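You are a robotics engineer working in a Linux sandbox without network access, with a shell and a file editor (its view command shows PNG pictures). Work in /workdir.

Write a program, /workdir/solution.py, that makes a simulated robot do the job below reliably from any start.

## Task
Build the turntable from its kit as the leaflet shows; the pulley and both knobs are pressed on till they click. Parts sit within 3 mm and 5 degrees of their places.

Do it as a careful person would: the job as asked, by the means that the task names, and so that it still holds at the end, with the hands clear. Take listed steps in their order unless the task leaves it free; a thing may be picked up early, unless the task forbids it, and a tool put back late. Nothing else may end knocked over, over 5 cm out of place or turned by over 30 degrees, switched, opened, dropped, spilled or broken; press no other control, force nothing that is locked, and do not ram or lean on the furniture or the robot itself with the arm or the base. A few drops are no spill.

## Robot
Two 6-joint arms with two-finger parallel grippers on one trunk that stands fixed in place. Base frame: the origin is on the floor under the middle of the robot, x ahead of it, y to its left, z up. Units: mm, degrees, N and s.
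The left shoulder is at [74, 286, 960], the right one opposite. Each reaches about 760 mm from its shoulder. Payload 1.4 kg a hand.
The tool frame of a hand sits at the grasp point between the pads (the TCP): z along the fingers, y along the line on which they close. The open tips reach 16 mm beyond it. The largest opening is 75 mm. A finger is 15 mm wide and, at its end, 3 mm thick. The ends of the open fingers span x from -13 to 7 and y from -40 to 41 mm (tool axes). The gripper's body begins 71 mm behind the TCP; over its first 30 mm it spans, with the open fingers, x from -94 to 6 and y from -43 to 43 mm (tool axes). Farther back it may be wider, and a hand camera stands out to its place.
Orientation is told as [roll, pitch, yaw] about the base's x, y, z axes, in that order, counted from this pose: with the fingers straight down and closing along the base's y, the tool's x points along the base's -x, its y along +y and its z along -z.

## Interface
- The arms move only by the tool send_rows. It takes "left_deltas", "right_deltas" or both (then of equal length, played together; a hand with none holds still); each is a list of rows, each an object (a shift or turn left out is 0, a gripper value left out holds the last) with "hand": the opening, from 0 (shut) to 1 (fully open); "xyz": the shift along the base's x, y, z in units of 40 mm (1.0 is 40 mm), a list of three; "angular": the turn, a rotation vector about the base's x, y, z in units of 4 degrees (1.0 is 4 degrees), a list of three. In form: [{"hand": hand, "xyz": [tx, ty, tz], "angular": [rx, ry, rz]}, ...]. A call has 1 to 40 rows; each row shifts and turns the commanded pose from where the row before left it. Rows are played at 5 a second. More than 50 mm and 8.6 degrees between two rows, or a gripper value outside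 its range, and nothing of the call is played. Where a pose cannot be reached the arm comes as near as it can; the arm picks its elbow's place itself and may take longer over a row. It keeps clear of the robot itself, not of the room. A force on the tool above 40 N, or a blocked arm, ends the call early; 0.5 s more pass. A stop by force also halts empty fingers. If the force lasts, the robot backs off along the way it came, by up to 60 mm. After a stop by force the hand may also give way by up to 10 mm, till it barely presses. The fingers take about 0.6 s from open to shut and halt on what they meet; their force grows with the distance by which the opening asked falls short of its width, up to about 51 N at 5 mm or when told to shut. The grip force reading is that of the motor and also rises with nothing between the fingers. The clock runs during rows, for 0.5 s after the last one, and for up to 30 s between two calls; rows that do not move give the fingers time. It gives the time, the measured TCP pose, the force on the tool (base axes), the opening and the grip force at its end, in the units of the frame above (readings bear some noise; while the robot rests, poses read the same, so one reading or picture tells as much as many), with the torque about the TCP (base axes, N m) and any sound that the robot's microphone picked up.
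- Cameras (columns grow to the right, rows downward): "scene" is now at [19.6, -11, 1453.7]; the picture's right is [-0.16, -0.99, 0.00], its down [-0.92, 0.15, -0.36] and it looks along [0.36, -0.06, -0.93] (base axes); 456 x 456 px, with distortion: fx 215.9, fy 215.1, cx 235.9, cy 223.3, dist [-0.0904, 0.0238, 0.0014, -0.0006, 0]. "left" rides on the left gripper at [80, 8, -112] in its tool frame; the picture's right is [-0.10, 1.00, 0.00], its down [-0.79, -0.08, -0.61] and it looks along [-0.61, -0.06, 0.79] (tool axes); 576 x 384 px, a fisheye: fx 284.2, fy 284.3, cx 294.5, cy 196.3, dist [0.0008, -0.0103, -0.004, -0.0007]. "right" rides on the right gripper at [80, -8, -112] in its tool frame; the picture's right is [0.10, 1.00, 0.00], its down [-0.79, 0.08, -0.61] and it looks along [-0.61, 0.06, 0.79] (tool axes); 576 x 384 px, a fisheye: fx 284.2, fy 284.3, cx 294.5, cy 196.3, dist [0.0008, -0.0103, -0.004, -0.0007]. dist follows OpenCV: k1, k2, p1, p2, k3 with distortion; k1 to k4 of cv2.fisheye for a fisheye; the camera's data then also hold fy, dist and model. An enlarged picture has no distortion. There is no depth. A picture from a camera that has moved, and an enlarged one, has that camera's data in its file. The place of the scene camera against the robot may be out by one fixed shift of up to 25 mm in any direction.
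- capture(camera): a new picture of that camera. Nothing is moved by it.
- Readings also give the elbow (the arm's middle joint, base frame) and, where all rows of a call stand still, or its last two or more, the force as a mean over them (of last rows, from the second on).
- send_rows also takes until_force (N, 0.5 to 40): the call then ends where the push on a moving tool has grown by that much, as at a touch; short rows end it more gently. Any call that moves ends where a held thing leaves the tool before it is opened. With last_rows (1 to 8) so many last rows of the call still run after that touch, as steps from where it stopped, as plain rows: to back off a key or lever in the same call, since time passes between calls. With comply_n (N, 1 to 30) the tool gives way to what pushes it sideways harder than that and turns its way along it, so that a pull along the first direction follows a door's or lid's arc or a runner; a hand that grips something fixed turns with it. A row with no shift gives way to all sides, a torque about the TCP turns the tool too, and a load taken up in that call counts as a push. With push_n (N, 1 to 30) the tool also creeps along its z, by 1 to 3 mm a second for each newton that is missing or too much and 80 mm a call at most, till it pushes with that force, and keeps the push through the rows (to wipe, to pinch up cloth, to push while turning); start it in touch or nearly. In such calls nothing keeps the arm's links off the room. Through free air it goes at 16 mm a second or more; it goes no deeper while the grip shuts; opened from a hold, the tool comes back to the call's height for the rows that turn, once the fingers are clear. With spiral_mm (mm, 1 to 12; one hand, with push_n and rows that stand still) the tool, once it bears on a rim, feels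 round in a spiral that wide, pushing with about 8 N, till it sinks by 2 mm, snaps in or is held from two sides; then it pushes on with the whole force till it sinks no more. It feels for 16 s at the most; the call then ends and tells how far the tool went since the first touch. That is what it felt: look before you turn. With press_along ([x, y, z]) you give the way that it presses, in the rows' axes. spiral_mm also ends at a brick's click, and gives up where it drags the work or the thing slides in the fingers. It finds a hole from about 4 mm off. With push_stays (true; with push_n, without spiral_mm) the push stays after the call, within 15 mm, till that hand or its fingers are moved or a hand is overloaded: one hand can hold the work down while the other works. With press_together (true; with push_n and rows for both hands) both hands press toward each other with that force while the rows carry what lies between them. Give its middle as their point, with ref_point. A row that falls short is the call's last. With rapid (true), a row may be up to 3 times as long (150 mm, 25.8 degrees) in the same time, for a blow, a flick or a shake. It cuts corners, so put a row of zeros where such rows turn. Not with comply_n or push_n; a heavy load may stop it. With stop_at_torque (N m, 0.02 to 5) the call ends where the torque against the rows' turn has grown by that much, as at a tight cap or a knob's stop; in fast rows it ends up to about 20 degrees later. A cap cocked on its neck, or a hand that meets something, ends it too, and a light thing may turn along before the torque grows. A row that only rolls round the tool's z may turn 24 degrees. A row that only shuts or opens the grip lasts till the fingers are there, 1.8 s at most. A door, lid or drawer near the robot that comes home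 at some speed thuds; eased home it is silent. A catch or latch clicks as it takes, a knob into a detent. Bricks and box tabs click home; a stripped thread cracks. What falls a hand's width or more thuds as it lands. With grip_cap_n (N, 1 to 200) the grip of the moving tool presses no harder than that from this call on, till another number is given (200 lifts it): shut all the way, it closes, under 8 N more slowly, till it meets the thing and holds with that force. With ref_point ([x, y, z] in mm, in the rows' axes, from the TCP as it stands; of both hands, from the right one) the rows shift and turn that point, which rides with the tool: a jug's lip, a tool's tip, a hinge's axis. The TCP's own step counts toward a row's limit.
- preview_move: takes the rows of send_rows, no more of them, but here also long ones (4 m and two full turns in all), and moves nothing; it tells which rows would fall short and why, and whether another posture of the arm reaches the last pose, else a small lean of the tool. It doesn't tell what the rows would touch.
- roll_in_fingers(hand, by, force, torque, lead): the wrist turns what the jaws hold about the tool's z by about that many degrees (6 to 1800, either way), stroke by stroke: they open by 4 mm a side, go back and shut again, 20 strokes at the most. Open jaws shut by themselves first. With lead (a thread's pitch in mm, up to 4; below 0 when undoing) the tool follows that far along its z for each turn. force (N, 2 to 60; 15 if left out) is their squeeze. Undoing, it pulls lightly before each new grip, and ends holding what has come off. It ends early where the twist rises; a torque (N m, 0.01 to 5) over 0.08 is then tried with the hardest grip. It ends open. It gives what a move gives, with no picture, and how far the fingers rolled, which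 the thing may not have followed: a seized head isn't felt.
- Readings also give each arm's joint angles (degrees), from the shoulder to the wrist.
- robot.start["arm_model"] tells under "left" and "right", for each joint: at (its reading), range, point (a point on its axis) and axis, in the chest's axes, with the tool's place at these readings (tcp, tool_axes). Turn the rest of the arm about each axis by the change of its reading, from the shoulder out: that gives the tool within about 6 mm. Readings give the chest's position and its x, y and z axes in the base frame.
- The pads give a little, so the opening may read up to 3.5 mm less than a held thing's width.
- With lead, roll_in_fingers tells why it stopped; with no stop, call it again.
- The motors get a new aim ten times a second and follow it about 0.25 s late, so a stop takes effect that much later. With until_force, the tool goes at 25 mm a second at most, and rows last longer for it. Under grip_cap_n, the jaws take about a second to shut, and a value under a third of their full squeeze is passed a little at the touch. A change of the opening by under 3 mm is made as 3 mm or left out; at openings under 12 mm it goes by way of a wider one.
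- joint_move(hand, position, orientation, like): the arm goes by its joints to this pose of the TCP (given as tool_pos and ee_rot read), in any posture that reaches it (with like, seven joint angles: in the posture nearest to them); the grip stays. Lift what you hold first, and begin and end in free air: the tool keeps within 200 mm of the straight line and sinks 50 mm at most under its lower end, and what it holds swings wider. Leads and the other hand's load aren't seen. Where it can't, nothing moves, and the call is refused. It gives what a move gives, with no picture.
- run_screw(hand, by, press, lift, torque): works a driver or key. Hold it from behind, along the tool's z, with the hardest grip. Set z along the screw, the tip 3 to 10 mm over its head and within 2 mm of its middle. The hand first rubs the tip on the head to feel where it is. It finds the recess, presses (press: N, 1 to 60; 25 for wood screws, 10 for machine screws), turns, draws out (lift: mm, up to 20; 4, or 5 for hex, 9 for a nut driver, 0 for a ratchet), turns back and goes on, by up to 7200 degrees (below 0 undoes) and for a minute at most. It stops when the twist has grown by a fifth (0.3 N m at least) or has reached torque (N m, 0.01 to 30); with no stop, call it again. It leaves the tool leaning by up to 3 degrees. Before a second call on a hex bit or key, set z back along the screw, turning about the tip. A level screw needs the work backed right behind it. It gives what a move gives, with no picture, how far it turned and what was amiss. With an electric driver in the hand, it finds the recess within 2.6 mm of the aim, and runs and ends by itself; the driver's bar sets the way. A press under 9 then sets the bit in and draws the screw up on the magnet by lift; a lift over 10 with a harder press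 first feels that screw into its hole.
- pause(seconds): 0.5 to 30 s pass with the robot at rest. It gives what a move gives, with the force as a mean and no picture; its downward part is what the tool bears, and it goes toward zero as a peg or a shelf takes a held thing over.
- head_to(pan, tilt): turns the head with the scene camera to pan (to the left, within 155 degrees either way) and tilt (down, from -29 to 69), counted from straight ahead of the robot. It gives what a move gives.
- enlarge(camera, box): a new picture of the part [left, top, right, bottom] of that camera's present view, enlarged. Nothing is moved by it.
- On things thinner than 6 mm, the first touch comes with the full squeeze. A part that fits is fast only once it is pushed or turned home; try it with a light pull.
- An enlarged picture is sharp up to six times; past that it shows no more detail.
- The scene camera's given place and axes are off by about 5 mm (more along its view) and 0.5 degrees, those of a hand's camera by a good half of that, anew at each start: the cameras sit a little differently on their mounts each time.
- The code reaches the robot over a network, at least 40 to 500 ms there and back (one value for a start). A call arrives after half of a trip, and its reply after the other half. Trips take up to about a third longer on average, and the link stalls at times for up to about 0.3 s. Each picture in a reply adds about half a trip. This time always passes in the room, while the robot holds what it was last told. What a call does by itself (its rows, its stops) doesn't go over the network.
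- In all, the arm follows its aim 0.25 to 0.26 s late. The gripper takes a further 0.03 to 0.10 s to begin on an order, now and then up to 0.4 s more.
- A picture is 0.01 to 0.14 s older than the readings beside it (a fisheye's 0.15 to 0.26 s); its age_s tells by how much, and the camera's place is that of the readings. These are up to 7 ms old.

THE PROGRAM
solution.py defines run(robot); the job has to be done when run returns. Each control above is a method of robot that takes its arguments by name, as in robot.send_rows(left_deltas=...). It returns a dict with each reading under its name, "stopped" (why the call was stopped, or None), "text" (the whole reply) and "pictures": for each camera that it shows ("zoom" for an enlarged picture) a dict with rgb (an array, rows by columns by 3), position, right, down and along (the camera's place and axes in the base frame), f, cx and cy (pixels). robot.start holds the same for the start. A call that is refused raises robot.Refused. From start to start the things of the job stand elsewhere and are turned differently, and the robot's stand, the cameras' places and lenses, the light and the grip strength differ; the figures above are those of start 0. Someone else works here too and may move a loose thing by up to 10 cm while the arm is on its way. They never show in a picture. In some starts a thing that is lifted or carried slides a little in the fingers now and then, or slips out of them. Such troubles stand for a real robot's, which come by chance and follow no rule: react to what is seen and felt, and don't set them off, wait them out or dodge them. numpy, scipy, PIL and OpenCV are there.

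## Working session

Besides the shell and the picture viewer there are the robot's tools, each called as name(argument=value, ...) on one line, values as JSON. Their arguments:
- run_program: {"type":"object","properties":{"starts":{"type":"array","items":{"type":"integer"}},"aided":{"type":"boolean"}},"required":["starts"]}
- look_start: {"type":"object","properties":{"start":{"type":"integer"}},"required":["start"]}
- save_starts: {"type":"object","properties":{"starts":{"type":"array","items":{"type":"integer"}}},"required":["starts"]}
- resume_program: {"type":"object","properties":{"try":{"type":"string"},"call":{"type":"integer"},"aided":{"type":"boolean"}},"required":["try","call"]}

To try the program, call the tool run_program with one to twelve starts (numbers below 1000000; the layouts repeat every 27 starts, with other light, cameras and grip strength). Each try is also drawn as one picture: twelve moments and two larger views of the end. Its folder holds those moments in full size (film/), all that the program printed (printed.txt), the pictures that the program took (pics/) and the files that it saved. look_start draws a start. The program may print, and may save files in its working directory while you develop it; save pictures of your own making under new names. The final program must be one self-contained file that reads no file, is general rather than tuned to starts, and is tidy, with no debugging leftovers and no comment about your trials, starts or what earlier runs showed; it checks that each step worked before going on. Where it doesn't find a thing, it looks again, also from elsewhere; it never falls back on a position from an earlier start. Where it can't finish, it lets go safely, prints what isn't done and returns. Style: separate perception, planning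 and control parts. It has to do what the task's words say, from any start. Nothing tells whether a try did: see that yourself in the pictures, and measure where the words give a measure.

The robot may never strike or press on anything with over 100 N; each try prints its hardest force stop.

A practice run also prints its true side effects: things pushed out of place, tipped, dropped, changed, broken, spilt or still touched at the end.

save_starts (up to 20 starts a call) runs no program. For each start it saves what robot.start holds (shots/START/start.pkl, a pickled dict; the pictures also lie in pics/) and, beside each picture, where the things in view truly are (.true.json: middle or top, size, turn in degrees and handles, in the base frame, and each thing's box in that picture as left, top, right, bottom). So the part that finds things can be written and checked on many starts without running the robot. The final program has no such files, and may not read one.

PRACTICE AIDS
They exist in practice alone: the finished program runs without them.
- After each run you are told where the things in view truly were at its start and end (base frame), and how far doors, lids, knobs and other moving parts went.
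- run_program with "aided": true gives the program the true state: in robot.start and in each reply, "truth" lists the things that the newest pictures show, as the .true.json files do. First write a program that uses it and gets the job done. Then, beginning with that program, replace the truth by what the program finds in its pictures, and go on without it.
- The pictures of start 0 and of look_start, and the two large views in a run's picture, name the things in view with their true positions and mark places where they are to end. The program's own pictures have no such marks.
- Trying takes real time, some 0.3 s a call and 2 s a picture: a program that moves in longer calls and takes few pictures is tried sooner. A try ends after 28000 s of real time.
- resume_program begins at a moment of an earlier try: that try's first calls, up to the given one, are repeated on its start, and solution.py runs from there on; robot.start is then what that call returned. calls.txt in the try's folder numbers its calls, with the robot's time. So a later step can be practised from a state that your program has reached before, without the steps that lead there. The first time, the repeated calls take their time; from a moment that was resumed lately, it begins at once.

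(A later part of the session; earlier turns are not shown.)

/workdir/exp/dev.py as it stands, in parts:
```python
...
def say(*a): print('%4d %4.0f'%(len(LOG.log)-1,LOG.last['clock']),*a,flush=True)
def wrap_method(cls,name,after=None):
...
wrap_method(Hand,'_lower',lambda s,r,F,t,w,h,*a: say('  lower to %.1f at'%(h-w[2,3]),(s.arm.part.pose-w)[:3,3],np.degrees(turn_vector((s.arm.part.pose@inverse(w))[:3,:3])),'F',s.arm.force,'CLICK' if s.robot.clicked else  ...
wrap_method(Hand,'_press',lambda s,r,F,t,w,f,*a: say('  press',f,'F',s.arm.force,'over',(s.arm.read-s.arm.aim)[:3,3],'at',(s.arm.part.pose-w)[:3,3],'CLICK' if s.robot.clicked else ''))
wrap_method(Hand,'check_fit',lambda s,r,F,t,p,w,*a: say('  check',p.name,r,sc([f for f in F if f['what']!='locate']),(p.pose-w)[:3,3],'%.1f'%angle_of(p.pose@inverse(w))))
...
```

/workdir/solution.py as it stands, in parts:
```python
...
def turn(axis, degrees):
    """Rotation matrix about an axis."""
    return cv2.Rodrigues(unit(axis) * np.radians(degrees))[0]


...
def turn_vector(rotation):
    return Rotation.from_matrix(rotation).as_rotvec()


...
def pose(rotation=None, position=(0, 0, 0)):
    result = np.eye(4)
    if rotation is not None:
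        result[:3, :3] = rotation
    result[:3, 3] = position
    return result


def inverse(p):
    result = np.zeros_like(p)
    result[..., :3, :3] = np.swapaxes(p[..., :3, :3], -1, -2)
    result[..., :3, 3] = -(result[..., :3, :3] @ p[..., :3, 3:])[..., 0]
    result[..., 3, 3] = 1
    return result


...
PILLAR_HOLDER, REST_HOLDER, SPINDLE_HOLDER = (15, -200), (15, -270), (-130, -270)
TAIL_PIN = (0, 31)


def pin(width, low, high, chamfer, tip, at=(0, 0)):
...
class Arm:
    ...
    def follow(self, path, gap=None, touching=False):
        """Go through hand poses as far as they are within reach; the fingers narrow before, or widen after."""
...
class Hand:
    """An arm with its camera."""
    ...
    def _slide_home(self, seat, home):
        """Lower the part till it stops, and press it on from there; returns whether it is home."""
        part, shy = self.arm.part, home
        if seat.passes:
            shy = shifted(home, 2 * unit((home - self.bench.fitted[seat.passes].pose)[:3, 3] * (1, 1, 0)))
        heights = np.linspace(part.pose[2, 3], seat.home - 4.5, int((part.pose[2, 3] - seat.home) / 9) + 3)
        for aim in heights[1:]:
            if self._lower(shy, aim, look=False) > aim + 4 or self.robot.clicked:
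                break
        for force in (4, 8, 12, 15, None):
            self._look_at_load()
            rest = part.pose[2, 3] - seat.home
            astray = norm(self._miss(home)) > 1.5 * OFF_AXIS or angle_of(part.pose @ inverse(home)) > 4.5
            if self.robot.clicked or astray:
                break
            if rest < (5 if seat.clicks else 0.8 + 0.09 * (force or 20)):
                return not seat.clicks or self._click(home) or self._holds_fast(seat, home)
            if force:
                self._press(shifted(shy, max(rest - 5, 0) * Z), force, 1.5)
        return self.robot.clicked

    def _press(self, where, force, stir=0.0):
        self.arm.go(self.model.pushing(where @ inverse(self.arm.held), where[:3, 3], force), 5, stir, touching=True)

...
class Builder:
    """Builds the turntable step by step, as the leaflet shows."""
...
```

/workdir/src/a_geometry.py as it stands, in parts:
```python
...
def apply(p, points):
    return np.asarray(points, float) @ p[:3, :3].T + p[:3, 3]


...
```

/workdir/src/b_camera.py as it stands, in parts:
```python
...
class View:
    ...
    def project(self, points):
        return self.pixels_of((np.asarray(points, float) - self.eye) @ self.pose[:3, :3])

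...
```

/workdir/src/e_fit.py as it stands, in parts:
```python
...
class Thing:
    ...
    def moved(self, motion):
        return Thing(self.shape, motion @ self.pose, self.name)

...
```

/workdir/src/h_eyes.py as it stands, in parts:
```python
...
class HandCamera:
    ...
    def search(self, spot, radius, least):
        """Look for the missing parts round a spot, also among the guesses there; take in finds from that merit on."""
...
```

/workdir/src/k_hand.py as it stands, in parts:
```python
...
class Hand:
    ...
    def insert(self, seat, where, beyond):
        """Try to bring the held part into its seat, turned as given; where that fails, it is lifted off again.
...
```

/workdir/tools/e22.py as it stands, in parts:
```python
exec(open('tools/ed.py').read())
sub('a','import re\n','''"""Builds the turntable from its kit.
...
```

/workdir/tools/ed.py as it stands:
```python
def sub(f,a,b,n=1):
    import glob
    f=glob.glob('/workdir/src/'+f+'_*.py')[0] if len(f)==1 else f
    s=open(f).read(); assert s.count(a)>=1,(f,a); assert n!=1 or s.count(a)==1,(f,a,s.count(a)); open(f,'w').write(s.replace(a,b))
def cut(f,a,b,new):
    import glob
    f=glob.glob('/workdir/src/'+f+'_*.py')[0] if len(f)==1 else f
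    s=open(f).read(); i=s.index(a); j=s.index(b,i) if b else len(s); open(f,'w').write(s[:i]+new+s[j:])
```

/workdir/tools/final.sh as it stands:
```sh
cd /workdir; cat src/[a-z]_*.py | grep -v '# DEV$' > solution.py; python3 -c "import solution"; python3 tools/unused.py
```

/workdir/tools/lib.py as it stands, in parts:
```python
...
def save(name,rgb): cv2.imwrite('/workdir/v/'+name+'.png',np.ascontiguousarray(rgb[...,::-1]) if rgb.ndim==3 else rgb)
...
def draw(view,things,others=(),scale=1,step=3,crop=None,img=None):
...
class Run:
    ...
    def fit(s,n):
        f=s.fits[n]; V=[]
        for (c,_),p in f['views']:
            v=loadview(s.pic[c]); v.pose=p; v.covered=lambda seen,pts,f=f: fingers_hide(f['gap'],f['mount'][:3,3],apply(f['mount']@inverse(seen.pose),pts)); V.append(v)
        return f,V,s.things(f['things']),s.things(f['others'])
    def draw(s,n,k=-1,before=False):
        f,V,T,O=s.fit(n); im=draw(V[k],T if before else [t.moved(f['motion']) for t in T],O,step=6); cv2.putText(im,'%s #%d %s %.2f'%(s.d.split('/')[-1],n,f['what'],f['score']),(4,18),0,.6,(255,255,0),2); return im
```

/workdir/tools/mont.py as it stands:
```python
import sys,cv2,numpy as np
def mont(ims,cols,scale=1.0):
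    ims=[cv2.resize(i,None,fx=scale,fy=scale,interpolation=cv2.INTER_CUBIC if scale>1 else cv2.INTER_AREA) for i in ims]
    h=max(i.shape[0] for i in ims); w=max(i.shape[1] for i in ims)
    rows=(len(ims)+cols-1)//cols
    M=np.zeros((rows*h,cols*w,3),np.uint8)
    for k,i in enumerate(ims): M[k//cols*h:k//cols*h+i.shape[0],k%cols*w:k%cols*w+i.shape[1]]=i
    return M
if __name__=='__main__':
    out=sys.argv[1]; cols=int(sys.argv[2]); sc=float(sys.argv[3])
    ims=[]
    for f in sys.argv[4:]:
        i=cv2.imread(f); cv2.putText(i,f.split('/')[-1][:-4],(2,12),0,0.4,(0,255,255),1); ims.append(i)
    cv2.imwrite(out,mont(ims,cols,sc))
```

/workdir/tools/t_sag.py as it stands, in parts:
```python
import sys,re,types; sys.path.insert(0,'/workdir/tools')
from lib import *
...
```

View /workdir/v/a.png

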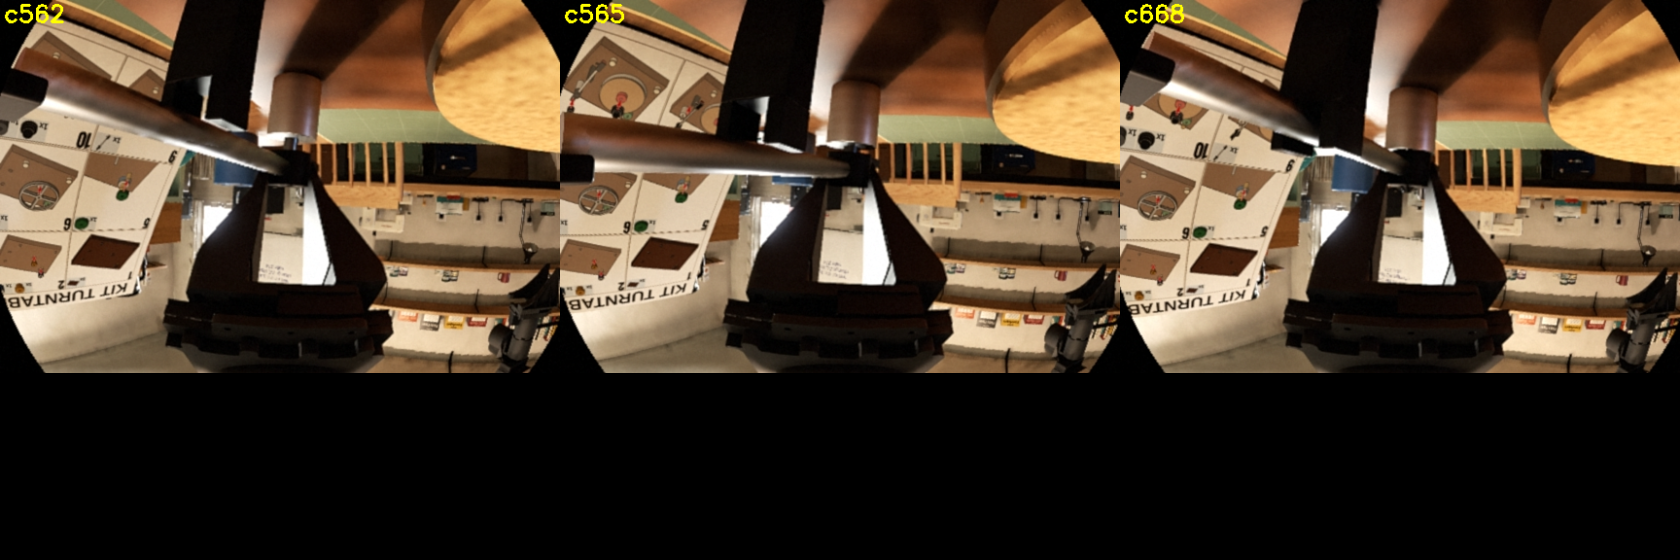

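```bash
cd /workdir && cat src/j_control.py; for r in 024_start83 024_start85 026_start119 026_start126; do echo $r; grep -B14 "RETRY tone arm" runs/$r/printed.txt | grep "lower\|press\|RETRY\|lined" | tr -s ' ' | cut -c1-100; done
```

```text
# ============================================================================
# Control: the link to the robot, and one arm
# ============================================================================

ROW_SHIFT, ROW_TURN = 40.0, 4.0
EMPTY_GAP = 2.5
STILL = {"xyz": [0.0] * 3, "angular": [0.0] * 3}


class Setback(Exception):
    """A step didn't work out; it may be tried again after a new look."""


class Slip(Setback):
    """The held part has left the fingers, or hangs in them by a thinner end."""


class Link:
    """The robot's controls. It listens for clicks, and makes a setback of a refusal."""

    def __init__(self, robot):
        self.robot, self.start, self.clicked = robot, robot.start, False

    def __getattr__(self, control):
        def call(**arguments):
            try:
                reply = getattr(self.robot, control)(**arguments)
            except self.robot.Refused as refusal:
                raise Setback(f"{control} was refused: {refusal}") from None
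            self.clicked |= any(sound in str(reply.get("heard")) for sound in ("snap", "click"))
            return reply
        return call


class Arm:
    """Moves one hand to poses in the world, and keeps track of what it holds."""

    def __init__(self, robot, side):
        self.robot, self.side = robot, side
        self.model = ArmModel(robot.start["chest position"], side)
        self.part = self.width = None
        self.held = self.gripped = None     # the part's pose in the hand: now, and when it was gripped
        self._note(robot.start)
        self.aim = self.read        # the reading at which the arm would come to rest in free air

    @property
    def posture(self):
        return self.model.kinematics.posture(self.read)

    @property
    def hand(self):
        return self.model.hand_at(self.posture)

    @property
    def holds_well(self):
        return self.part is not None and self.gap > max(self.width - 5.5, EMPTY_GAP)

    def has_slid(self, held):
        """Whether the part now sits in the fingers otherwise than that."""
        return norm(apply(self.held @ inverse(held), PINCH) - PINCH) > 3 or angle_of(self.held @ inverse(held)) > 4

    def follow(self, path, gap=None, touching=False):
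        """Go through hand poses as far as they are within reach; the fingers narrow before, or widen after."""
        rows, last, postures = [], self.aim, self.model.posture_for(np.array(path))[0]
        reached = np.linalg.norm((self.model.hand_at(postures) - path)[:, :3, 3], axis=1) < 5
        for aim in self.model.kinematics.tool(postures)[np.logical_and.accumulate(reached)]:
            shift, spin = (aim - last)[:3, 3], np.degrees(turn_vector(aim[:3, :3] @ last[:3, :3].T))
            count = int(max(norm(shift) / 48, norm(spin) / 8.4)) + 1
            row = {"xyz": (shift / ROW_SHIFT / count).tolist(), "angular": (spin / ROW_TURN / count).tolist()}
            rows += [row] * count
            last = aim
        if gap is not None and abs(gap - self.gap) > 3:
            rows.insert(0 if gap < self.gap else len(rows), {**STILL, "hand": float(gap / FULL_GAP)})
        if self._play(rows + [STILL]) and not touching:
            self.aim = between(self.aim, self.read, 0.4 if norm((self.aim - self.read)[:3, 3]) < 8 else 0.9)
        if self.stopped and not touching:
            raise Setback(f"the {self.side} hand ran into something")

    def go(self, goal, pace=30.0, stir=0.0, **options):
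        """Go straight to a pose, and there once round a level circle with the radius of the stir."""
        start = self.model.hand_at(self.model.kinematics.posture(self.aim))
        circle = [shifted(goal, stir * turn(Z, angle)[:, 0]) for angle in range(0, 361, 45) if stir]
        self.follow(straight(start, goal, pace)[:-1] + circle + [goal], **options)

    def rise_to(self, height):
        """Go straight up at first, and then as the arm's reach allows."""
        start = self.hand
        clear = shifted(start, 20 * Z)
        if self.model.posture_for(clear)[1] <= 0:
            clear = raised(self.model, start, 20)
        top = raised(self.model, clear, max(height - clear[2, 3], 5))
        self.follow(straight(start, clear, 10) + straight(clear, top, 20))

    def ease_off(self):
        self.go(self.hand, 6, touching=True)

    def grip(self, part, pinched, width):
        """Shut the fingers on a part, which brings its pinched point midway between them."""
        self._play([{**STILL, "hand": 0.0}, STILL, STILL])
        if not width - 4.5 < self.gap < width + 2.5:
            self.let_go(max(self.gap, width) + OPENING)
            raise Setback(f"the fingers didn't close on the {part.name}")
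        held = inverse(self.hand) @ part.pose
        self.held = self.gripped = shifted(held, -apply(held, pinched)[1] * Y)
        self.part, self.width = part, width

    def let_go(self, gap):
        self.part = None
        self._play([{**STILL, "hand": float(min(gap / FULL_GAP, 1))}, STILL, STILL])

    def _play(self, rows):
        """Send rows and keep track of the aim; returns whether all of them were played."""
        for first in range(0, len(rows), 40):
            some, force, held_well = rows[first:first + 40], self.force, self.holds_well
            reply = self.robot.send_rows(**{f"{self.side}_deltas": some})
            self._note(reply)
            short = re.search(r"out of reach.*?row (\d+)", reply["text"])
            for row in some[:int(short[1])] if short else some:
                motion = np.concatenate([ROW_SHIFT * np.array(row["xyz"]), ROW_TURN * np.array(row["angular"])])
                self.aim = twist(motion, self.aim[:3, 3]) @ self.aim
            way = sum(ROW_SHIFT * norm(row["xyz"]) + 3 * ROW_TURN * norm(row["angular"]) for row in some)
            self.model.travel(way, norm(self.force - force))
            if self.stopped:
                self._note({**self.robot.pause(seconds=1), "stopped": self.stopped})
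                self.aim = self.read
            if self.part and self.gap <= EMPTY_GAP:
                name, self.part = self.part.name, None
                raise Slip(f"the {name} slipped out of the fingers")
            if held_well and not self.holds_well:
                raise Slip(f"the {self.part.name} slid down in the fingers")
            if self.stopped or short:
                return False
        return True

    def _note(self, reply):
        turned = Rotation.from_euler("xyz", reply[f"{self.side}_ee_rot"], degrees=True).as_matrix()
        self.read = pose(turned @ FINGERS_DOWN, reply[f"{self.side}_tool_pos"])
        self.gap = float(reply[f"{self.side}_finger_gap"])
        self.force = np.array(reply[f"{self.side}_wrist_force"], float)
        self.stopped = reply.get("stopped")
        if self.part:
            self.part.pose = self.hand @ self.held
024_start83
 645 932 lined [ 0.1 1.3 -1.1] [-0. -0.1 -0. ] 8
 648 934 lower to 16.5 at [-0.7 0.7 16.3] [-0.1 0.2 -0. ] F [0.7 1. 0.3] 
 649 937 lower to 9.4 at [ 0.6 -1.2 8.8] [-0.2 0.1 -0. ] F [ 0.4 0.9 -0.2] 
 650 939 lower to 2.4 at [-1.2 -1.9 3.7] [-0.3 0.3 0.2] F [-2.6 -1.7 2.3] 
 651 941 lower to -4.5 at [ 0.8 -1.5 -0.6] [-0. -0.2 0.2] F [1.4 1.3 6.3] 
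 655 946 RETRY tone arm
024_start85
026_start119
 630 902 lined [-0.3 0.1 -2.3] [-0.2 0.3 0.1] 4
 633 905 lower to 16.5 at [-0.1 0. 16.4] [-0.2 -0. 0.2] F [0.8 0.4 0. ] 
 634 908 lower to 9.5 at [ 0.4 -0.8 10.9] [-0.1 -0.1 0.2] F [0.3 0.4 0.3] 
 635 909 lower to 2.5 at [-1.3 -0.5 5.8] [-0.1 0.3 0.3] F [0.2 0.6 2.7] 
 636 911 lower to -4.5 at [-0. -0.3 1.1] [-0. -0.2 0.3] F [-0.3 -1.1 4.9] 
 639 915 press 4 F [2.7 0.3 6.9] over [2.4 0.7 3.6] at [1.4 0.1 1.3] 
 643 920 RETRY tone arm
 653 926 lined [-0.5 0.3 -0.4] [ 0. -0.1 0.1] 4
 656 929 lower to 16.5 at [ 0.2 0.4 17.9] [ 0.1 -0.2 0.2] F [ 0. 0.3 -1.3] 
 657 932 lower to 10.4 at [ 0.4 -0.1 11.9] [ 0.1 -0.2 0.2] F [-1.3 -0.1 -0.2] 
 658 933 lower to 3.0 at [-2.3 -0.7 4.5] [-0.1 0.4 0. ] F [-0.2 -0.7 2.9] 
 659 935 lower to -4.5 at [-0.1 -0.2 0.1] [-0.1 -0. 0.1] F [0.8 0. 5.5] 
 663 940 RETRY tone arm
026_start126
 548 917 lined [ 0.2 -0.1 0.8] [ 0.1 0.3 -0.3] 2
 551 921 lower to 16.5 at [-1.1 -1.1 15.5] [-0.1 0. -0. ] F [ 1.3 0.5 -0.5] 
 552 925 lower to 8.9 at [-0.8 -1.1 10.3] [-0. -0.2 0. ] F [-0.6 0.4 -0.9] 
 553 927 lower to 2.2 at [-1.1 -0.5 6.8] [-0.1 -0.2 0.2] F [0.4 0.8 4.4] 
 556 933 press 4 F [ 2.1 -0.3 5.9] over [ 2.9 -0.1 3.2] at [-0.5 -0.5 -0. ] 
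 560 940 RETRY tone arm
```

```bash
cd /workdir && cat > /tmp/v.py <<'EOF'
import sys,re; sys.path.insert(0,'/workdir/tools')
from lib import *
ims=[]
for run,calls in (('026_start104',(559,563,594,664)),('026_start119',(633,638)),('026_start126',(551,555))):
    r=Run(run); L=open(r.d+'/printed.txt').read()
    for c in calls:
        m=re.search(r'\n *%d +\d+ +held #(\d+) ([\d.,]+)'%c,L); n=int(m[1])+int(np.argmax([float(x) for x in m[2].split(',')]))
        f,V,T,O=r.fit(n); rest=[o for o in O if o.name=='rest'][0]; T=[T[0].moved(f['motion']),rest]
        p=V[0].project(apply(rest.pose,(0,0,66)))
        im=draw(V[0],T,[o for o in O if o is not rest],scale=3,step=4,crop=(p[0],p[1],68),img=np.uint8(255*(V[0].rgb/255.)**0.6)); cv2.putText(im,'%s %d'%(run,c),(4,18),0,.6,(255,255,0),2); ims.append(im)
save('a',mont(ims,4))
EOF
python /tmp/v.py
```

```text
(no output)
```

View /workdir/v/a.png

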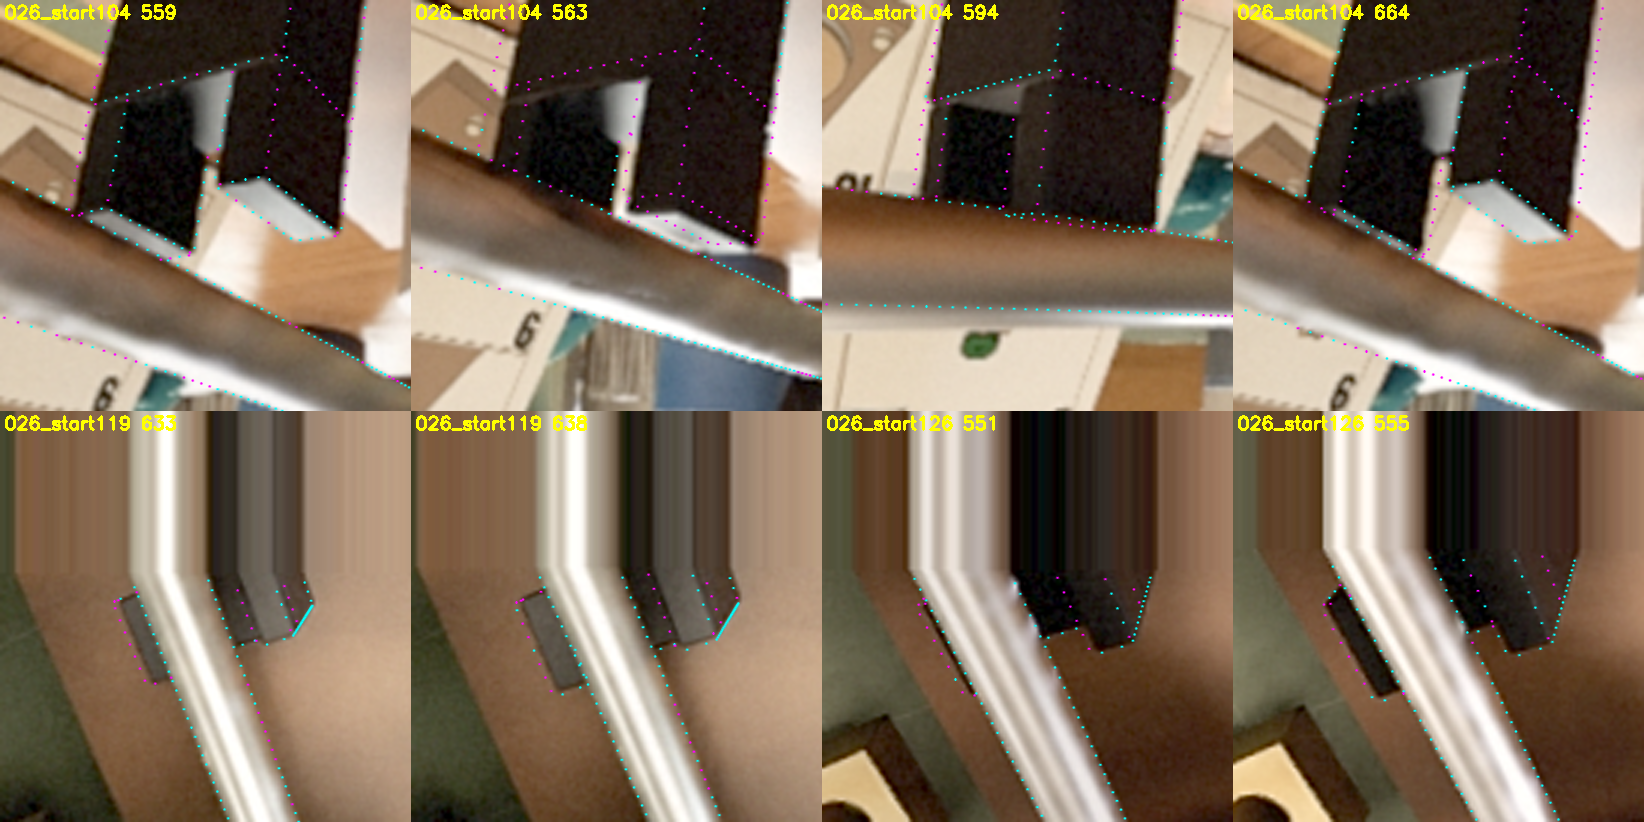

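```bash
cd /workdir && cat > /tmp/e.py <<'EOF'
exec(open('tools/ed.py').read())
sub('k','''        heights = np.linspace(part.pose[2, 3], seat.home - 4.5''','''        if seat.kind == "tone arm":
            self._enter_fork(home)
        heights = np.linspace(part.pose[2, 3], seat.home - 4.5''')
sub('k','''    def _press(self, where''','''    def _enter_fork(self, home):
        """Swing the tone arm a little to and fro on its pillar, so that its tube drops between the rest's prongs."""
        heights, angles = np.linspace(FORK_DEPTH, FORK_DEPTH - 5, 21), 1.8 * np.sin(np.linspace(0, 4 * np.pi, 21))
        path = [home @ pose(turn(Z, angle), height * Z) for height, angle in zip(heights, angles)]
        self.arm.follow([where @ inverse(self.arm.held) for where in path], touching=True)

    def _press(self, where''')
sub('d',"TAIL_PIN = (0, 31)\n","TAIL_PIN = (0, 31)\nFORK_DEPTH = 12.0   # of the arm rest\n")
EOF
python /tmp/e.py; sh tools/final.sh
cat > exp/fork.py <<'EOF'
# test only: four parts, and the tone arm is aimed askew
_fit3=Builder.fit; _ins=Hand.insert
Builder.fit=lambda s,seat: _fit3(s,seat) if seat.kind in('rest','pillar','tone arm','ring') else True
def _ins_(s,seat,where,beyond):
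    if seat.kind=='tone arm':
        b=1.2*(-1)**int(s.robot.start['pictures']['scene']['rgb'].sum()); say('BIAS',b); where=where@pose(turn(Z,b))
    return _ins(s,seat,where,beyond)
Hand.insert=_ins_
EOF
cat >> /tmp/e2.py <<'EOF'
EOF
python - <<'EOF'
s=open('/workdir/exp/dev.py').read()
if '_enter_fork' not in s:
    s=s.replace("wrap_method(Hand,'_press'","wrap_method(Hand,'_enter_fork',lambda s,r,F,t,w: say('  fork at',(s.arm.part.pose-w)[:3,3],np.degrees(turn_vector((s.arm.part.pose@inverse(w))[:3,:3])),'F',s.arm.force))\nwrap_method(Hand,'_press'")
    open('/workdir/exp/dev.py','w').write(s)
EOF
cp -r src bak/src_027; cat src/[a-z]_*.py exp/dev.py exp/fork.py > solution.py
```

```text
2614 lines
```

run_program(starts=[104,119,126,83,85,121])

```text
start 104: the program ran to its end; ended at 360 s after 255 calls; force stops 0; side effects: kitdeck arm is still touched; picture: runs/027_start104/film.png
truly, at the start (base frame, mm): turntable plinth middle [455.0, 52.0, 797.0], turned -10.0 degrees; brass bearing middle [323.0, -423.0, 774.0], turned -130.0 degrees; steel spindle middle [456.0, -216.0, 793.0], turned 12.0 degrees; spoked platter middle [395.0, 300.0, 766.0], turned -90.0 degrees; cork mat middle [634.0, 329.0, 766.0], turned -14.0 degrees; record weight middle [447.0, -347.0, 772.0], turned -156.0 degrees; blue motor middle [313.0, -219.0, 782.0], turned -178.0 degrees; idler wheel middle [483.0, -153.0, 764.0], turned -30.0 degrees; arm pillar middle [439.0, -417.0, 796.0], turned 176.0 degrees; arm rest middle [500.0, -270.0, 793.0], turned -90.0 degrees; tone arm middle [586.0, -303.0, 771.0], turned 0.0 degrees; counterweight ring middle [335.0, -150.0, 766.0], turned -136.0 degrees; brass pulley middle [379.0, -434.0, 767.0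], turned 130.0 degrees; cream knob middle [463.0, -285.0, 767.0], turned -98.0 degrees; cream knob middle [407.0, -159.0, 767.0], turned 118.0 degrees; turntable kit board middle [485.0, 0.0, 766.0], turned -90.0 degrees
truly, at the end (base frame, mm): turntable plinth middle [455.0, 52.0, 797.0], turned -10.0 degrees; brass bearing middle [323.0, -423.0, 774.0], turned -130.0 degrees; steel spindle middle [456.0, -216.0, 793.0], turned 12.0 degrees; spoked platter middle [395.0, 300.0, 766.0], turned -90.0 degrees; cork mat middle [634.0, 329.0, 766.0], turned -14.0 degrees; record weight middle [447.0, -347.0, 772.0], turned -156.0 degrees; blue motor middle [313.0, -219.0, 782.0], turned -178.0 degrees; idler wheel middle [483.0, -153.0, 764.0], turned -30.0 degrees; arm pillar middle [573.0, 93.0, 818.0], turned -135.0 degrees; arm rest middle [558.0, 13.0, 815.0], turned 170.0 degrees; tone arm middle [572.0, 33.0, 879.0], turned -7.0 degrees; counterweight ring middle [335.0, -150.0, 766.0], turned -136.0 degrees; brass pulley middle [379.0, -434.0, 767.0], turned 130.0 degrees; cream knob middle [463.0, -285.0, 767.0], turned -98.0 degrees; cream knob middle [407.0, -159.0, 767.0], turned 118.0 degrees; turntable kit board middle [485.0, 0.0, 766.0], turned -90.0 degrees

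start 119: the program ran to its end; ended at 273 s after 217 calls; force stops 0; side effects: none; picture: runs/027_start119/film.png
truly, at the start (base frame, mm): turntable plinth middle [415.0, -100.0, 797.0], turned -90.0 degrees; brass bearing middle [254.0, 8.0, 774.0], turned -135.0 degrees; steel spindle middle [453.0, -545.0, 784.0], turned -114.0 degrees; spoked platter middle [345.0, 200.0, 766.0], turned -90.0 degrees; cork mat middle [609.0, 246.0, 766.0], turned -95.0 degrees; record weight middle [274.0, -497.0, 772.0], turned 74.0 degrees; blue motor middle [267.0, -193.0, 782.0], turned 166.0 degrees; idler wheel middle [329.0, -303.0, 764.0], turned -81.0 degrees; arm pillar middle [302.0, -429.0, 796.0], turned -28.0 degrees; arm rest middle [450.0, -370.0, 793.0], turned -90.0 degrees; tone arm middle [536.0, -403.0, 771.0], turned 0.0 degrees; counterweight ring middle [566.0, -267.0, 766.0], turned 11.0 degrees; brass pulley middle [390.0, -327.0, 767.0], turned 158.0 degrees; cream knob middle [257.0, -281.0, 767.0], turned -175.0 degrees; cream knob middle [541.0, -558.0, 762.0], turned 158.0 degrees; turntable kit board middle [435.0, -100.0, 766.0], turned -90.0 degrees
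truly, at the end (base frame, mm): turntable plinth middle [415.0, -100.0, 797.0], turned -90.0 degrees; brass bearing middle [254.0, 8.0, 774.0], turned -135.0 degrees; steel spindle middle [453.0, -545.0, 784.0], turned -114.0 degrees; spoked platter middle [345.0, 200.0, 766.0], turned -90.0 degrees; cork mat middle [609.0, 246.0, 766.0], turned -95.0 degrees; record weight middle [274.0, -497.0, 772.0], turned 74.0 degrees; blue motor middle [267.0, -193.0, 782.0], turned 166.0 degrees; idler wheel middle [329.0, -303.0, 764.0], turned -81.0 degrees; arm pillar middle [477.0, -208.0, 818.0], turned -14.0 degrees; arm rest middle [395.0, -208.0, 815.0], turned -90.0 degrees; tone arm middle [414.0, -215.0, 845.0], turned -89.0 degrees; counterweight ring middle [508.0, -206.0, 846.0], turned 23.0 degrees; brass pulley middle [390.0, -327.0, 767.0], turned 158.0 degrees; cream knob middle [257.0, -281.0, 767.0], turned -175.0 degrees; cream knob middle [541.0, -558.0, 762.0], turned 158.0 degrees

start 126: the program ran to its end; ended at 440 s after 250 calls; force stops 0; side effects: none; picture: runs/027_start126/film.png
truly, at the start (base frame, mm): turntable plinth middle [465.0, -100.0, 797.0], turned -90.0 degrees; brass bearing middle [401.0, -444.0, 774.0], turned 60.0 degrees; steel spindle middle [373.0, -545.0, 784.0], turned 102.0 degrees; spoked platter middle [395.0, 200.0, 766.0], turned -90.0 degrees; cork mat middle [637.0, 192.0, 766.0], turned -43.0 degrees; record weight middle [308.0, -521.0, 772.0], turned 43.0 degrees; blue motor middle [384.0, -287.0, 782.0], turned 92.0 degrees; idler wheel middle [301.0, -276.0, 764.0], turned -25.0 degrees; arm pillar middle [719.0, -426.0, 764.0], turned -94.0 degrees; arm rest middle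 [500.0, -370.0, 793.0], turned -90.0 degrees; tone arm middle [586.0, -403.0, 771.0], turned 0.0 degrees; counterweight ring middle [471.0, -433.0, 766.0], turned -73.0 degrees; cream knob middle [453.0, -530.0, 767.0], turned -92.0 degrees; cream knob middle [409.0, -366.0, 767.0], turned -147.0 degrees; turntable kit board middle [485.0, -100.0, 766.0], turned -90.0 degrees
truly, at the end (base frame, mm): turntable plinth middle [465.0, -100.0, 797.0], turned -90.0 degrees; brass bearing middle [401.0, -444.0, 774.0], turned 60.0 degrees; steel spindle middle [373.0, -545.0, 784.0], turned 102.0 degrees; spoked platter middle [395.0, 200.0, 766.0], turned -90.0 degrees; cork mat middle [637.0, 192.0, 766.0], turned -43.0 degrees; record weight middle [308.0, -521.0, 772.0], turned 43.0 degrees; blue motor middle [384.0, -287.0, 782.0], turned 92.0 degrees; idler wheel middle [301.0, -276.0, 764.0], turned -25.0 degrees; arm pillar middle [527.0, -208.0, 818.0], turned -19.0 degrees; arm rest middle [445.0, -208.0, 815.0], turned -90.0 degrees; tone arm middle [463.0, -215.0, 845.0], turned -89.0 degrees; counterweight ring middle [557.0, -207.0, 846.0], turned -53.0 degrees; brass pulley middle [613.0, -191.0, 767.0], turned 103.0 degrees; cream knob middle [453.0, -530.0, 767.0], turned -92.0 degrees; cream knob middle [409.0, -366.0, 767.0], turned -147.0 degrees

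start 83: the program ran to its end; ended at 389 s after 282 calls; force stops 0; side effects: kitdeck arm is still touched; picture: runs/027_start83/film.png
truly, at the start (base frame, mm): turntable plinth middle [465.0, 50.0, 797.0], turned -90.0 degrees; brass bearing middle [402.0, -203.0, 774.0], turned 15.0 degrees; steel spindle middle [463.0, -299.0, 793.0], turned -109.0 degrees; spoked platter middle [395.0, 350.0, 766.0], turned -90.0 degrees; cork mat middle [659.0, 337.0, 766.0], turned -89.0 degrees; record weight middle [298.0, -227.0, 772.0], turned 69.0 degrees; blue motor middle [462.0, -237.0, 782.0], turned -81.0 degrees; idler wheel middle [364.0, -369.0, 764.0], turned -49.0 degrees; arm pillar middle [635.0, 22.0, 796.0], turned 153.0 degrees; arm rest middle [500.0, -220.0, 793.0], turned -90.0 degrees; tone arm middle [586.0, -253.0, 771.0], turned 0.0 degrees; counterweight ring middle [306.0, -88.0, 766.0], turned -76.0 degrees; brass pulley middle [299.0, -157.0, 767.0], turned -52.0 degrees; cream knob middle [573.0, -411.0, 762.0], turned -166.0 degrees; cream knob middle [377.0, -129.0, 767.0], turned -161.0 degrees; turntable kit board middle [485.0, 50.0, 766.0], turned -90.0 degrees
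truly, at the end (base frame, mm): turntable plinth middle [465.0, 50.0, 797.0], turned -90.0 degrees; brass bearing middle [402.0, -203.0, 774.0], turned 15.0 degrees; steel spindle middle [463.0, -299.0, 793.0], turned -109.0 degrees; spoked platter middle [395.0, 350.0, 766.0], turned -90.0 degrees; cork mat middle [659.0, 337.0, 766.0], turned -89.0 degrees; record weight middle [298.0, -227.0, 772.0], turned 69.0 degrees; blue motor middle [462.0, -237.0, 782.0], turned -81.0 degrees; idler wheel middle [364.0, -369.0, 764.0], turned -49.0 degrees; arm pillar middle [527.0, -58.0, 818.0], turned 133.0 degrees; arm rest middle [445.0, -58.0, 815.0], turned -90.0 degrees; tone arm middle [460.0, -61.0, 877.0], turned -91.0 degrees; counterweight ring middle [306.0, -88.0, 766.0], turned -76.0 degrees; cream knob middle [573.0, -411.0, 762.0], turned -166.0 degrees; cream knob middle [377.0, -129.0, 767.0], turned -161.0 degrees; turntable kit board middle [485.0, 50.0, 766.0], turned -90.0 degrees; turntable kit leaflet middle [797.0, -30.0, 883.0], turned -89.0 degrees

start 85: the program ran to its end; ended at 294 s after 224 calls; force stops 0; side effects: kitdeck arm is still touched; picture: runs/027_start85/film.png
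truly, at the start (base frame, mm): turntable plinth middle [520.0, 10.0, 797.0], turned 80.0 degrees; brass bearing middle [356.0, -356.0, 774.0], turned 1.0 degrees; steel spindle middle [290.0, -378.0, 784.0], turned -150.0 degrees; spoked platter middle [439.0, 341.0, 766.0], turned -143.0 degrees; cork mat middle [671.0, 293.0, 766.0], turned 90.0 degrees; record weight middle [354.0, -417.0, 772.0], turned -10.0 degrees; blue motor middle [429.0, -345.0, 782.0], turned -64.0 degrees; idler wheel middle [650.0, -348.0, 764.0], turned 132.0 degrees; arm pillar middle [643.0, -198.0, 796.0], turned -115.0 degrees; arm rest middle [500.0, -270.0, 793.0], turned -90.0 degrees; tone arm middle [586.0, -303.0, 771.0], turned 0.0 degrees; counterweight ring middle [504.0, -317.0, 766.0], turned 22.0 degrees; brass pulley middle [303.0, -129.0, 767.0], turned -14.0 degrees; cream knob middle [387.0, -260.0, 767.0], turned 11.0 degrees; cream knob middle [286.0, -273.0, 763.0], turned 172.0 degrees; turntable kit board middle [485.0, 0.0, 766.0], turned -90.0 degrees
truly, at the end (base frame, mm): turntable plinth middle [520.0, 10.0, 797.0], turned 80.0 degrees; brass bearing middle [356.0, -356.0, 774.0], turned 1.0 degrees; steel spindle middle [290.0, -378.0, 784.0], turned -150.0 degrees; spoked platter middle [439.0, 341.0, 766.0], turned -143.0 degrees; cork mat middle [671.0, 293.0, 766.0], turned 90.0 degrees; record weight middle [354.0, -417.0, 772.0], turned -10.0 degrees; blue motor middle [429.0, -345.0, 782.0], turned -64.0 degrees; idler wheel middle [650.0, -348.0, 764.0], turned 132.0 degrees; arm pillar middle [478.0, 127.0, 818.0], turned -85.0 degrees; arm rest middle [559.0, 114.0, 815.0], turned -100.0 degrees; tone arm middle [534.0, 120.0, 873.0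], turned 79.0 degrees; counterweight ring middle [504.0, -317.0, 766.0], turned 22.0 degrees; cream knob middle [387.0, -260.0, 767.0], turned 11.0 degrees; turntable kit board middle [485.0, 0.0, 766.0], turned -90.0 degrees; turntable kit leaflet middle [808.0, -61.0, 883.0], turned -91.0 degrees; teaspoon middle [850.0, 250.0, 757.0], turned 100.0 degrees

start 121: the program ran to its end; ended at 343 s after 248 calls; force stops 0; side effects: none; picture: runs/027_start121/film.png
truly, at the start (base frame, mm): turntable plinth middle [463.0, -11.0, 797.0], turned -87.0 degrees; brass bearing middle [251.0, 103.0, 774.0], turned -117.0 degrees; steel spindle middle [377.0, -208.0, 770.0], turned -78.0 degrees; spoked platter middle [345.0, 300.0, 766.0], turned -90.0 degrees; cork mat middle [628.0, 308.0, 766.0], turned 75.0 degrees; record weight middle [269.0, -421.0, 772.0], turned -177.0 degrees; blue motor middle [347.0, -476.0, 766.0], turned -4.0 degrees; idler wheel middle [612.0, -344.0, 764.0], turned 91.0 degrees; arm pillar middle [253.0, -156.0, 796.0], turned -14.0 degrees; arm rest middle [450.0, -270.0, 793.0], turned -90.0 degrees; tone arm middle [536.0, -303.0, 771.0], turned 0.0 degrees; counterweight ring middle [293.0, -79.0, 766.0], turned -99.0 degrees; brass pulley middle [246.0, -296.0, 767.0], turned 117.0 degrees; cream knob middle [381.0, -364.0, 767.0], turned 156.0 degrees; cream knob middle [596.0, -263.0, 767.0], turned -68.0 degrees; turntable kit board middle [435.0, 0.0, 766.0], turned -90.0 degrees
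truly, at the end (base frame, mm): turntable plinth middle [463.0, -11.0, 797.0], turned -87.0 degrees; brass bearing middle [251.0, 103.0, 774.0], turned -117.0 degrees; steel spindle middle [377.0, -208.0, 770.0], turned -78.0 degrees; spoked platter middle [345.0, 300.0, 766.0], turned -90.0 degrees; cork mat middle [628.0, 308.0, 766.0], turned 75.0 degrees; record weight middle [269.0, -421.0, 772.0], turned -177.0 degrees; blue motor middle [347.0, -476.0, 766.0], turned -4.0 degrees; idler wheel middle [612.0, -344.0, 764.0], turned 91.0 degrees; arm pillar middle [531.0, -116.0, 818.0], turned -80.0 degrees; arm rest middle [448.0, -120.0, 815.0], turned -87.0 degrees; tone arm middle [467.0, -124.0, 845.0], turned -87.0 degrees; counterweight ring middle [562.0, -114.0, 846.0], turned -146.0 degrees; brass pulley middle [246.0, -296.0, 767.0], turned 117.0 degrees; cream knob middle [381.0, -364.0, 767.0], turned 156.0 degrees; cream knob middle [596.0, -263.0, 767.0], turned -68.0 degrees
```

```bash
cd /workdir && tail -c 4200 runs/027_start85/printed.txt | tr -s ' ' | tail -14 | cut -c1-140; for s in 104 119 126 83 85 121; do echo == $s; sed -n '/BIAS/,/check tone/p' runs/027_start$s/printed.txt | grep "BIAS\|lower\|press\|RETRY\|fork a\|check\|SETB" | grep -v File | tr -s ' ' | cut -c1-100 | head -16; done
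```

```text
 try: r=inner(self,*a,**k)
 ~~~~~^^^^^^^^^^^^^
 File "solution.py", line 1802, in next_place
 self._add_stops()
 ~~~~~~~~~~~~~~~^^
 File "solution.py", line 1855, in _add_stops
 table = self._table(places[free], turns, self.grips, LIFT).min(-1, keepdims=True)
 ~~~~~~~~~~~^^^^^^^^^^^^^^^^^^^^^^^^^^^^^^^^^^^^^^^
 File "solution.py", line 1823, in _table
 return costs.reshape(-1, *shape).swapaxes(0, 1)
 ~~~~~~~~~~~~~^^^^^^^^^^^^
ValueError: cannot reshape array of size 0 into shape (0,840,1)
 224 294 cpu 49
 
== 104
 134 216 BIAS 1.2
 144 225 lower to 16.5 at [ 5.1 4.1 24.2] [ 1.2 -1.4 0.2] F [0.9 0.4 4.1] 
 146 230 RETRY tone arm
 149 232 BIAS 1.2
 162 244 lower to 16.5 at [ 3.8 3.4 24.2] [ 1. -1.1 0.4] F [1.8 0.3 2.9] 
 165 247 lower to 16.5 at [ 5.1 5. 23.4] [ 1.3 -1.6 0.3] F [1.8 0.3 2.2] 
 168 250 lower to 16.5 at [ 5.3 5.7 23.4] [ 1.3 -1.6 0.3] F [1.1 0.2 2.4] 
 171 254 lower to 16.5 at [ 5.2 4.7 23.3] [ 1.1 -1.7 0.5] F [2.5 0. 2. ] 
 174 258 lower to 16.5 at [ 5.3 3.9 23.3] [ 1.1 -1.6 0.7] F [1.1 1.2 3.6] 
 177 263 lower to 16.5 at [ 5.6 4.5 23.3] [ 1.1 -1.6 0.5] F [0.8 0.7 2.8] 
 179 268 RETRY tone arm
 182 270 BIAS 1.2
 192 279 lower to 16.5 at [ 4.9 3.9 24.2] [ 1.1 -1.5 0.1] F [1.1 0.8 2.9] 
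 194 283 RETRY tone arm
 197 285 BIAS 1.2
 210 297 lower to 16.5 at [ 3.8 2.7 23.9] [ 0.9 -1. 0.2] F [-0.6 -1. 2.2] 
== 119
 143 194 BIAS -1.2
 159 206 lower to 16.5 at [-0.9 -0.8 17.1] [-0.4 -0.2 -0.2] F [-0.3 0.2 0.5] 
 160 212 fork at [-1.4 -1.1 7.4] [-0.1 0.3 -0.5] F [-1. -0.4 -1.1]
 161 213 lower to 1.4 at [-3.9 -0.9 4.3] [ 0.1 0.6 -0.5] F [1.6 0.1 3.5] 
 162 215 lower to -4.5 at [-1. -0.3 -0.2] [ 0.3 -0.1 -0.5] F [0.2 0.4 4.8] 
 165 218 press 4 F [1.3 0.7 6.3] over [ 1.2 -0.1 3.1] at [ 0.3 -0.5 0.8] 
 172 224 check tone arm True #178 0.76/649 [ 0.3 0.6 -0.4] 1.0
== 126
 185 336 BIAS 1.2
 192 345 lower to 16.5 at [ 0.1 0.4 18.3] [ 0.2 -0.1 -0.1] F [-0.4 -0.7 -0.4] 
 195 349 lower to 12.8 at [-0.9 0.3 13.2] [ 0.2 -0. -0.2] F [-0.1 0.3 0.4] 
 196 357 fork at [-0.7 0.3 6.6] [ 0.3 0.3 -0.4] F [ 1.3 -0.1 0.2]
 197 358 lower to 1.1 at [-0.3 0.2 1.4] [ 0.3 0.3 -0.4] F [-0.2 0. 0.7] 
 198 360 lower to -4.5 at [-0.4 -0.5 -1.4] [ 0.3 0.3 -0.4] F [1.4 1.5 8.7] 
 205 368 check tone arm True #274 0.79/762 [-0.1 -0. 0. ] 0.9
== 83
 172 251 BIAS -1.2
 179 258 lower to 16.5 at [-0.4 0.9 17.8] [ 0.1 0.1 -0.2] F [-0.5 -0.6 -0.7] 
 180 264 fork at [-2.3 0.2 9.4] [ 0.1 0.2 -0.1] F [0.1 0.3 2.1]
 181 265 lower to 4.7 at [-1.7 0.7 7.7] [0.1 0. 0.1] F [1.1 0.6 3.3] 
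 182 267 lower to 0.1 at [0. 1. 4.9] [ 0.2 -0.3 0.2] F [1. 0.9 4.3] 
 185 271 press 4 F [ 1.9 -0.3 4.9] over [3.9 1.4 5.3] at [0.3 0.6 1.4] 
 189 276 RETRY tone arm
 192 278 BIAS -1.2
 202 286 lower to 16.5 at [-0.4 0.2 17. ] [-0.3 0.1 -0.1] F [-0.7 -1.1 0.1] 
 203 293 fork at [-0.2 0.5 8.8] [-0.2 0. -0.2] F [0.8 0.6 2.5]
 204 294 lower to 2.1 at [1.3 1. 5.4] [-0.1 -0.3 -0.1] F [-0.8 -0.4 3.7] 
 205 296 lower to -4.5 at [2.7 0.1 2.1] [-0.3 -0.8 -0.2] F [-0.6 -0.9 6.5] 
 209 301 RETRY tone arm
 212 303 BIAS -1.2
 222 311 lower to 16.5 at [ 0.3 1.2 18.6] [-0.2 -0.2 -0.1] F [-1.1 1.2 -0.7] 
 225 314 lower to 13.1 at [-0.4 0.7 11.6] [-0.3 -0.1 -0.2] F [ 0.8 0.7 -0.4] 
== 85
 218 288 BIAS -1.2
 224 294 RETRY tone arm
== 121
 170 246 BIAS -1.2
 177 252 lower to 16.5 at [-0.4 0.7 15.7] [ 0.1 0.2 -0. ] F [ 1.2 -0.3 -0.1] 
 178 258 fork at [-2.6 -0.4 8.2] [ 0. 0.1 -0.1] F [-2.6 -1.1 -0.3]
 179 259 lower to 1.8 at [-1.4 0.7 6.2] [ 0.4 -0.1 0.1] F [-0.9 -0.3 4.9] 
 182 263 press 4 F [2.5 0.9 6.1] over [2.5 2.3 4.3] at [0.1 1.7 0.9] 
 186 268 RETRY tone arm
 189 270 BIAS -1.2
 199 277 lower to 16.5 at [-0.1 0.1 17. ] [ 0.4 -0. -0.2] F [-0.2 -0.3 0. ] 
 200 282 fork at [ 0.3 -0.4 6.8] [ 0. -0.1 -0.4] F [ 4.2 1.3 -0.6]
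 201 284 lower to 1.2 at [0.4 0.3 1.8] [ 0.1 -0.1 -0.3] F [1. 0.6 0.4] 
 202 286 lower to -4.5 at [-0.4 0.6 -0.8] [ 0.1 0.1 -0.2] F [1.2 0.8 7.3] 
 209 291 check tone arm True #203 0.67/693 [ 1.6 -0.4 -1. ] 0.7
```

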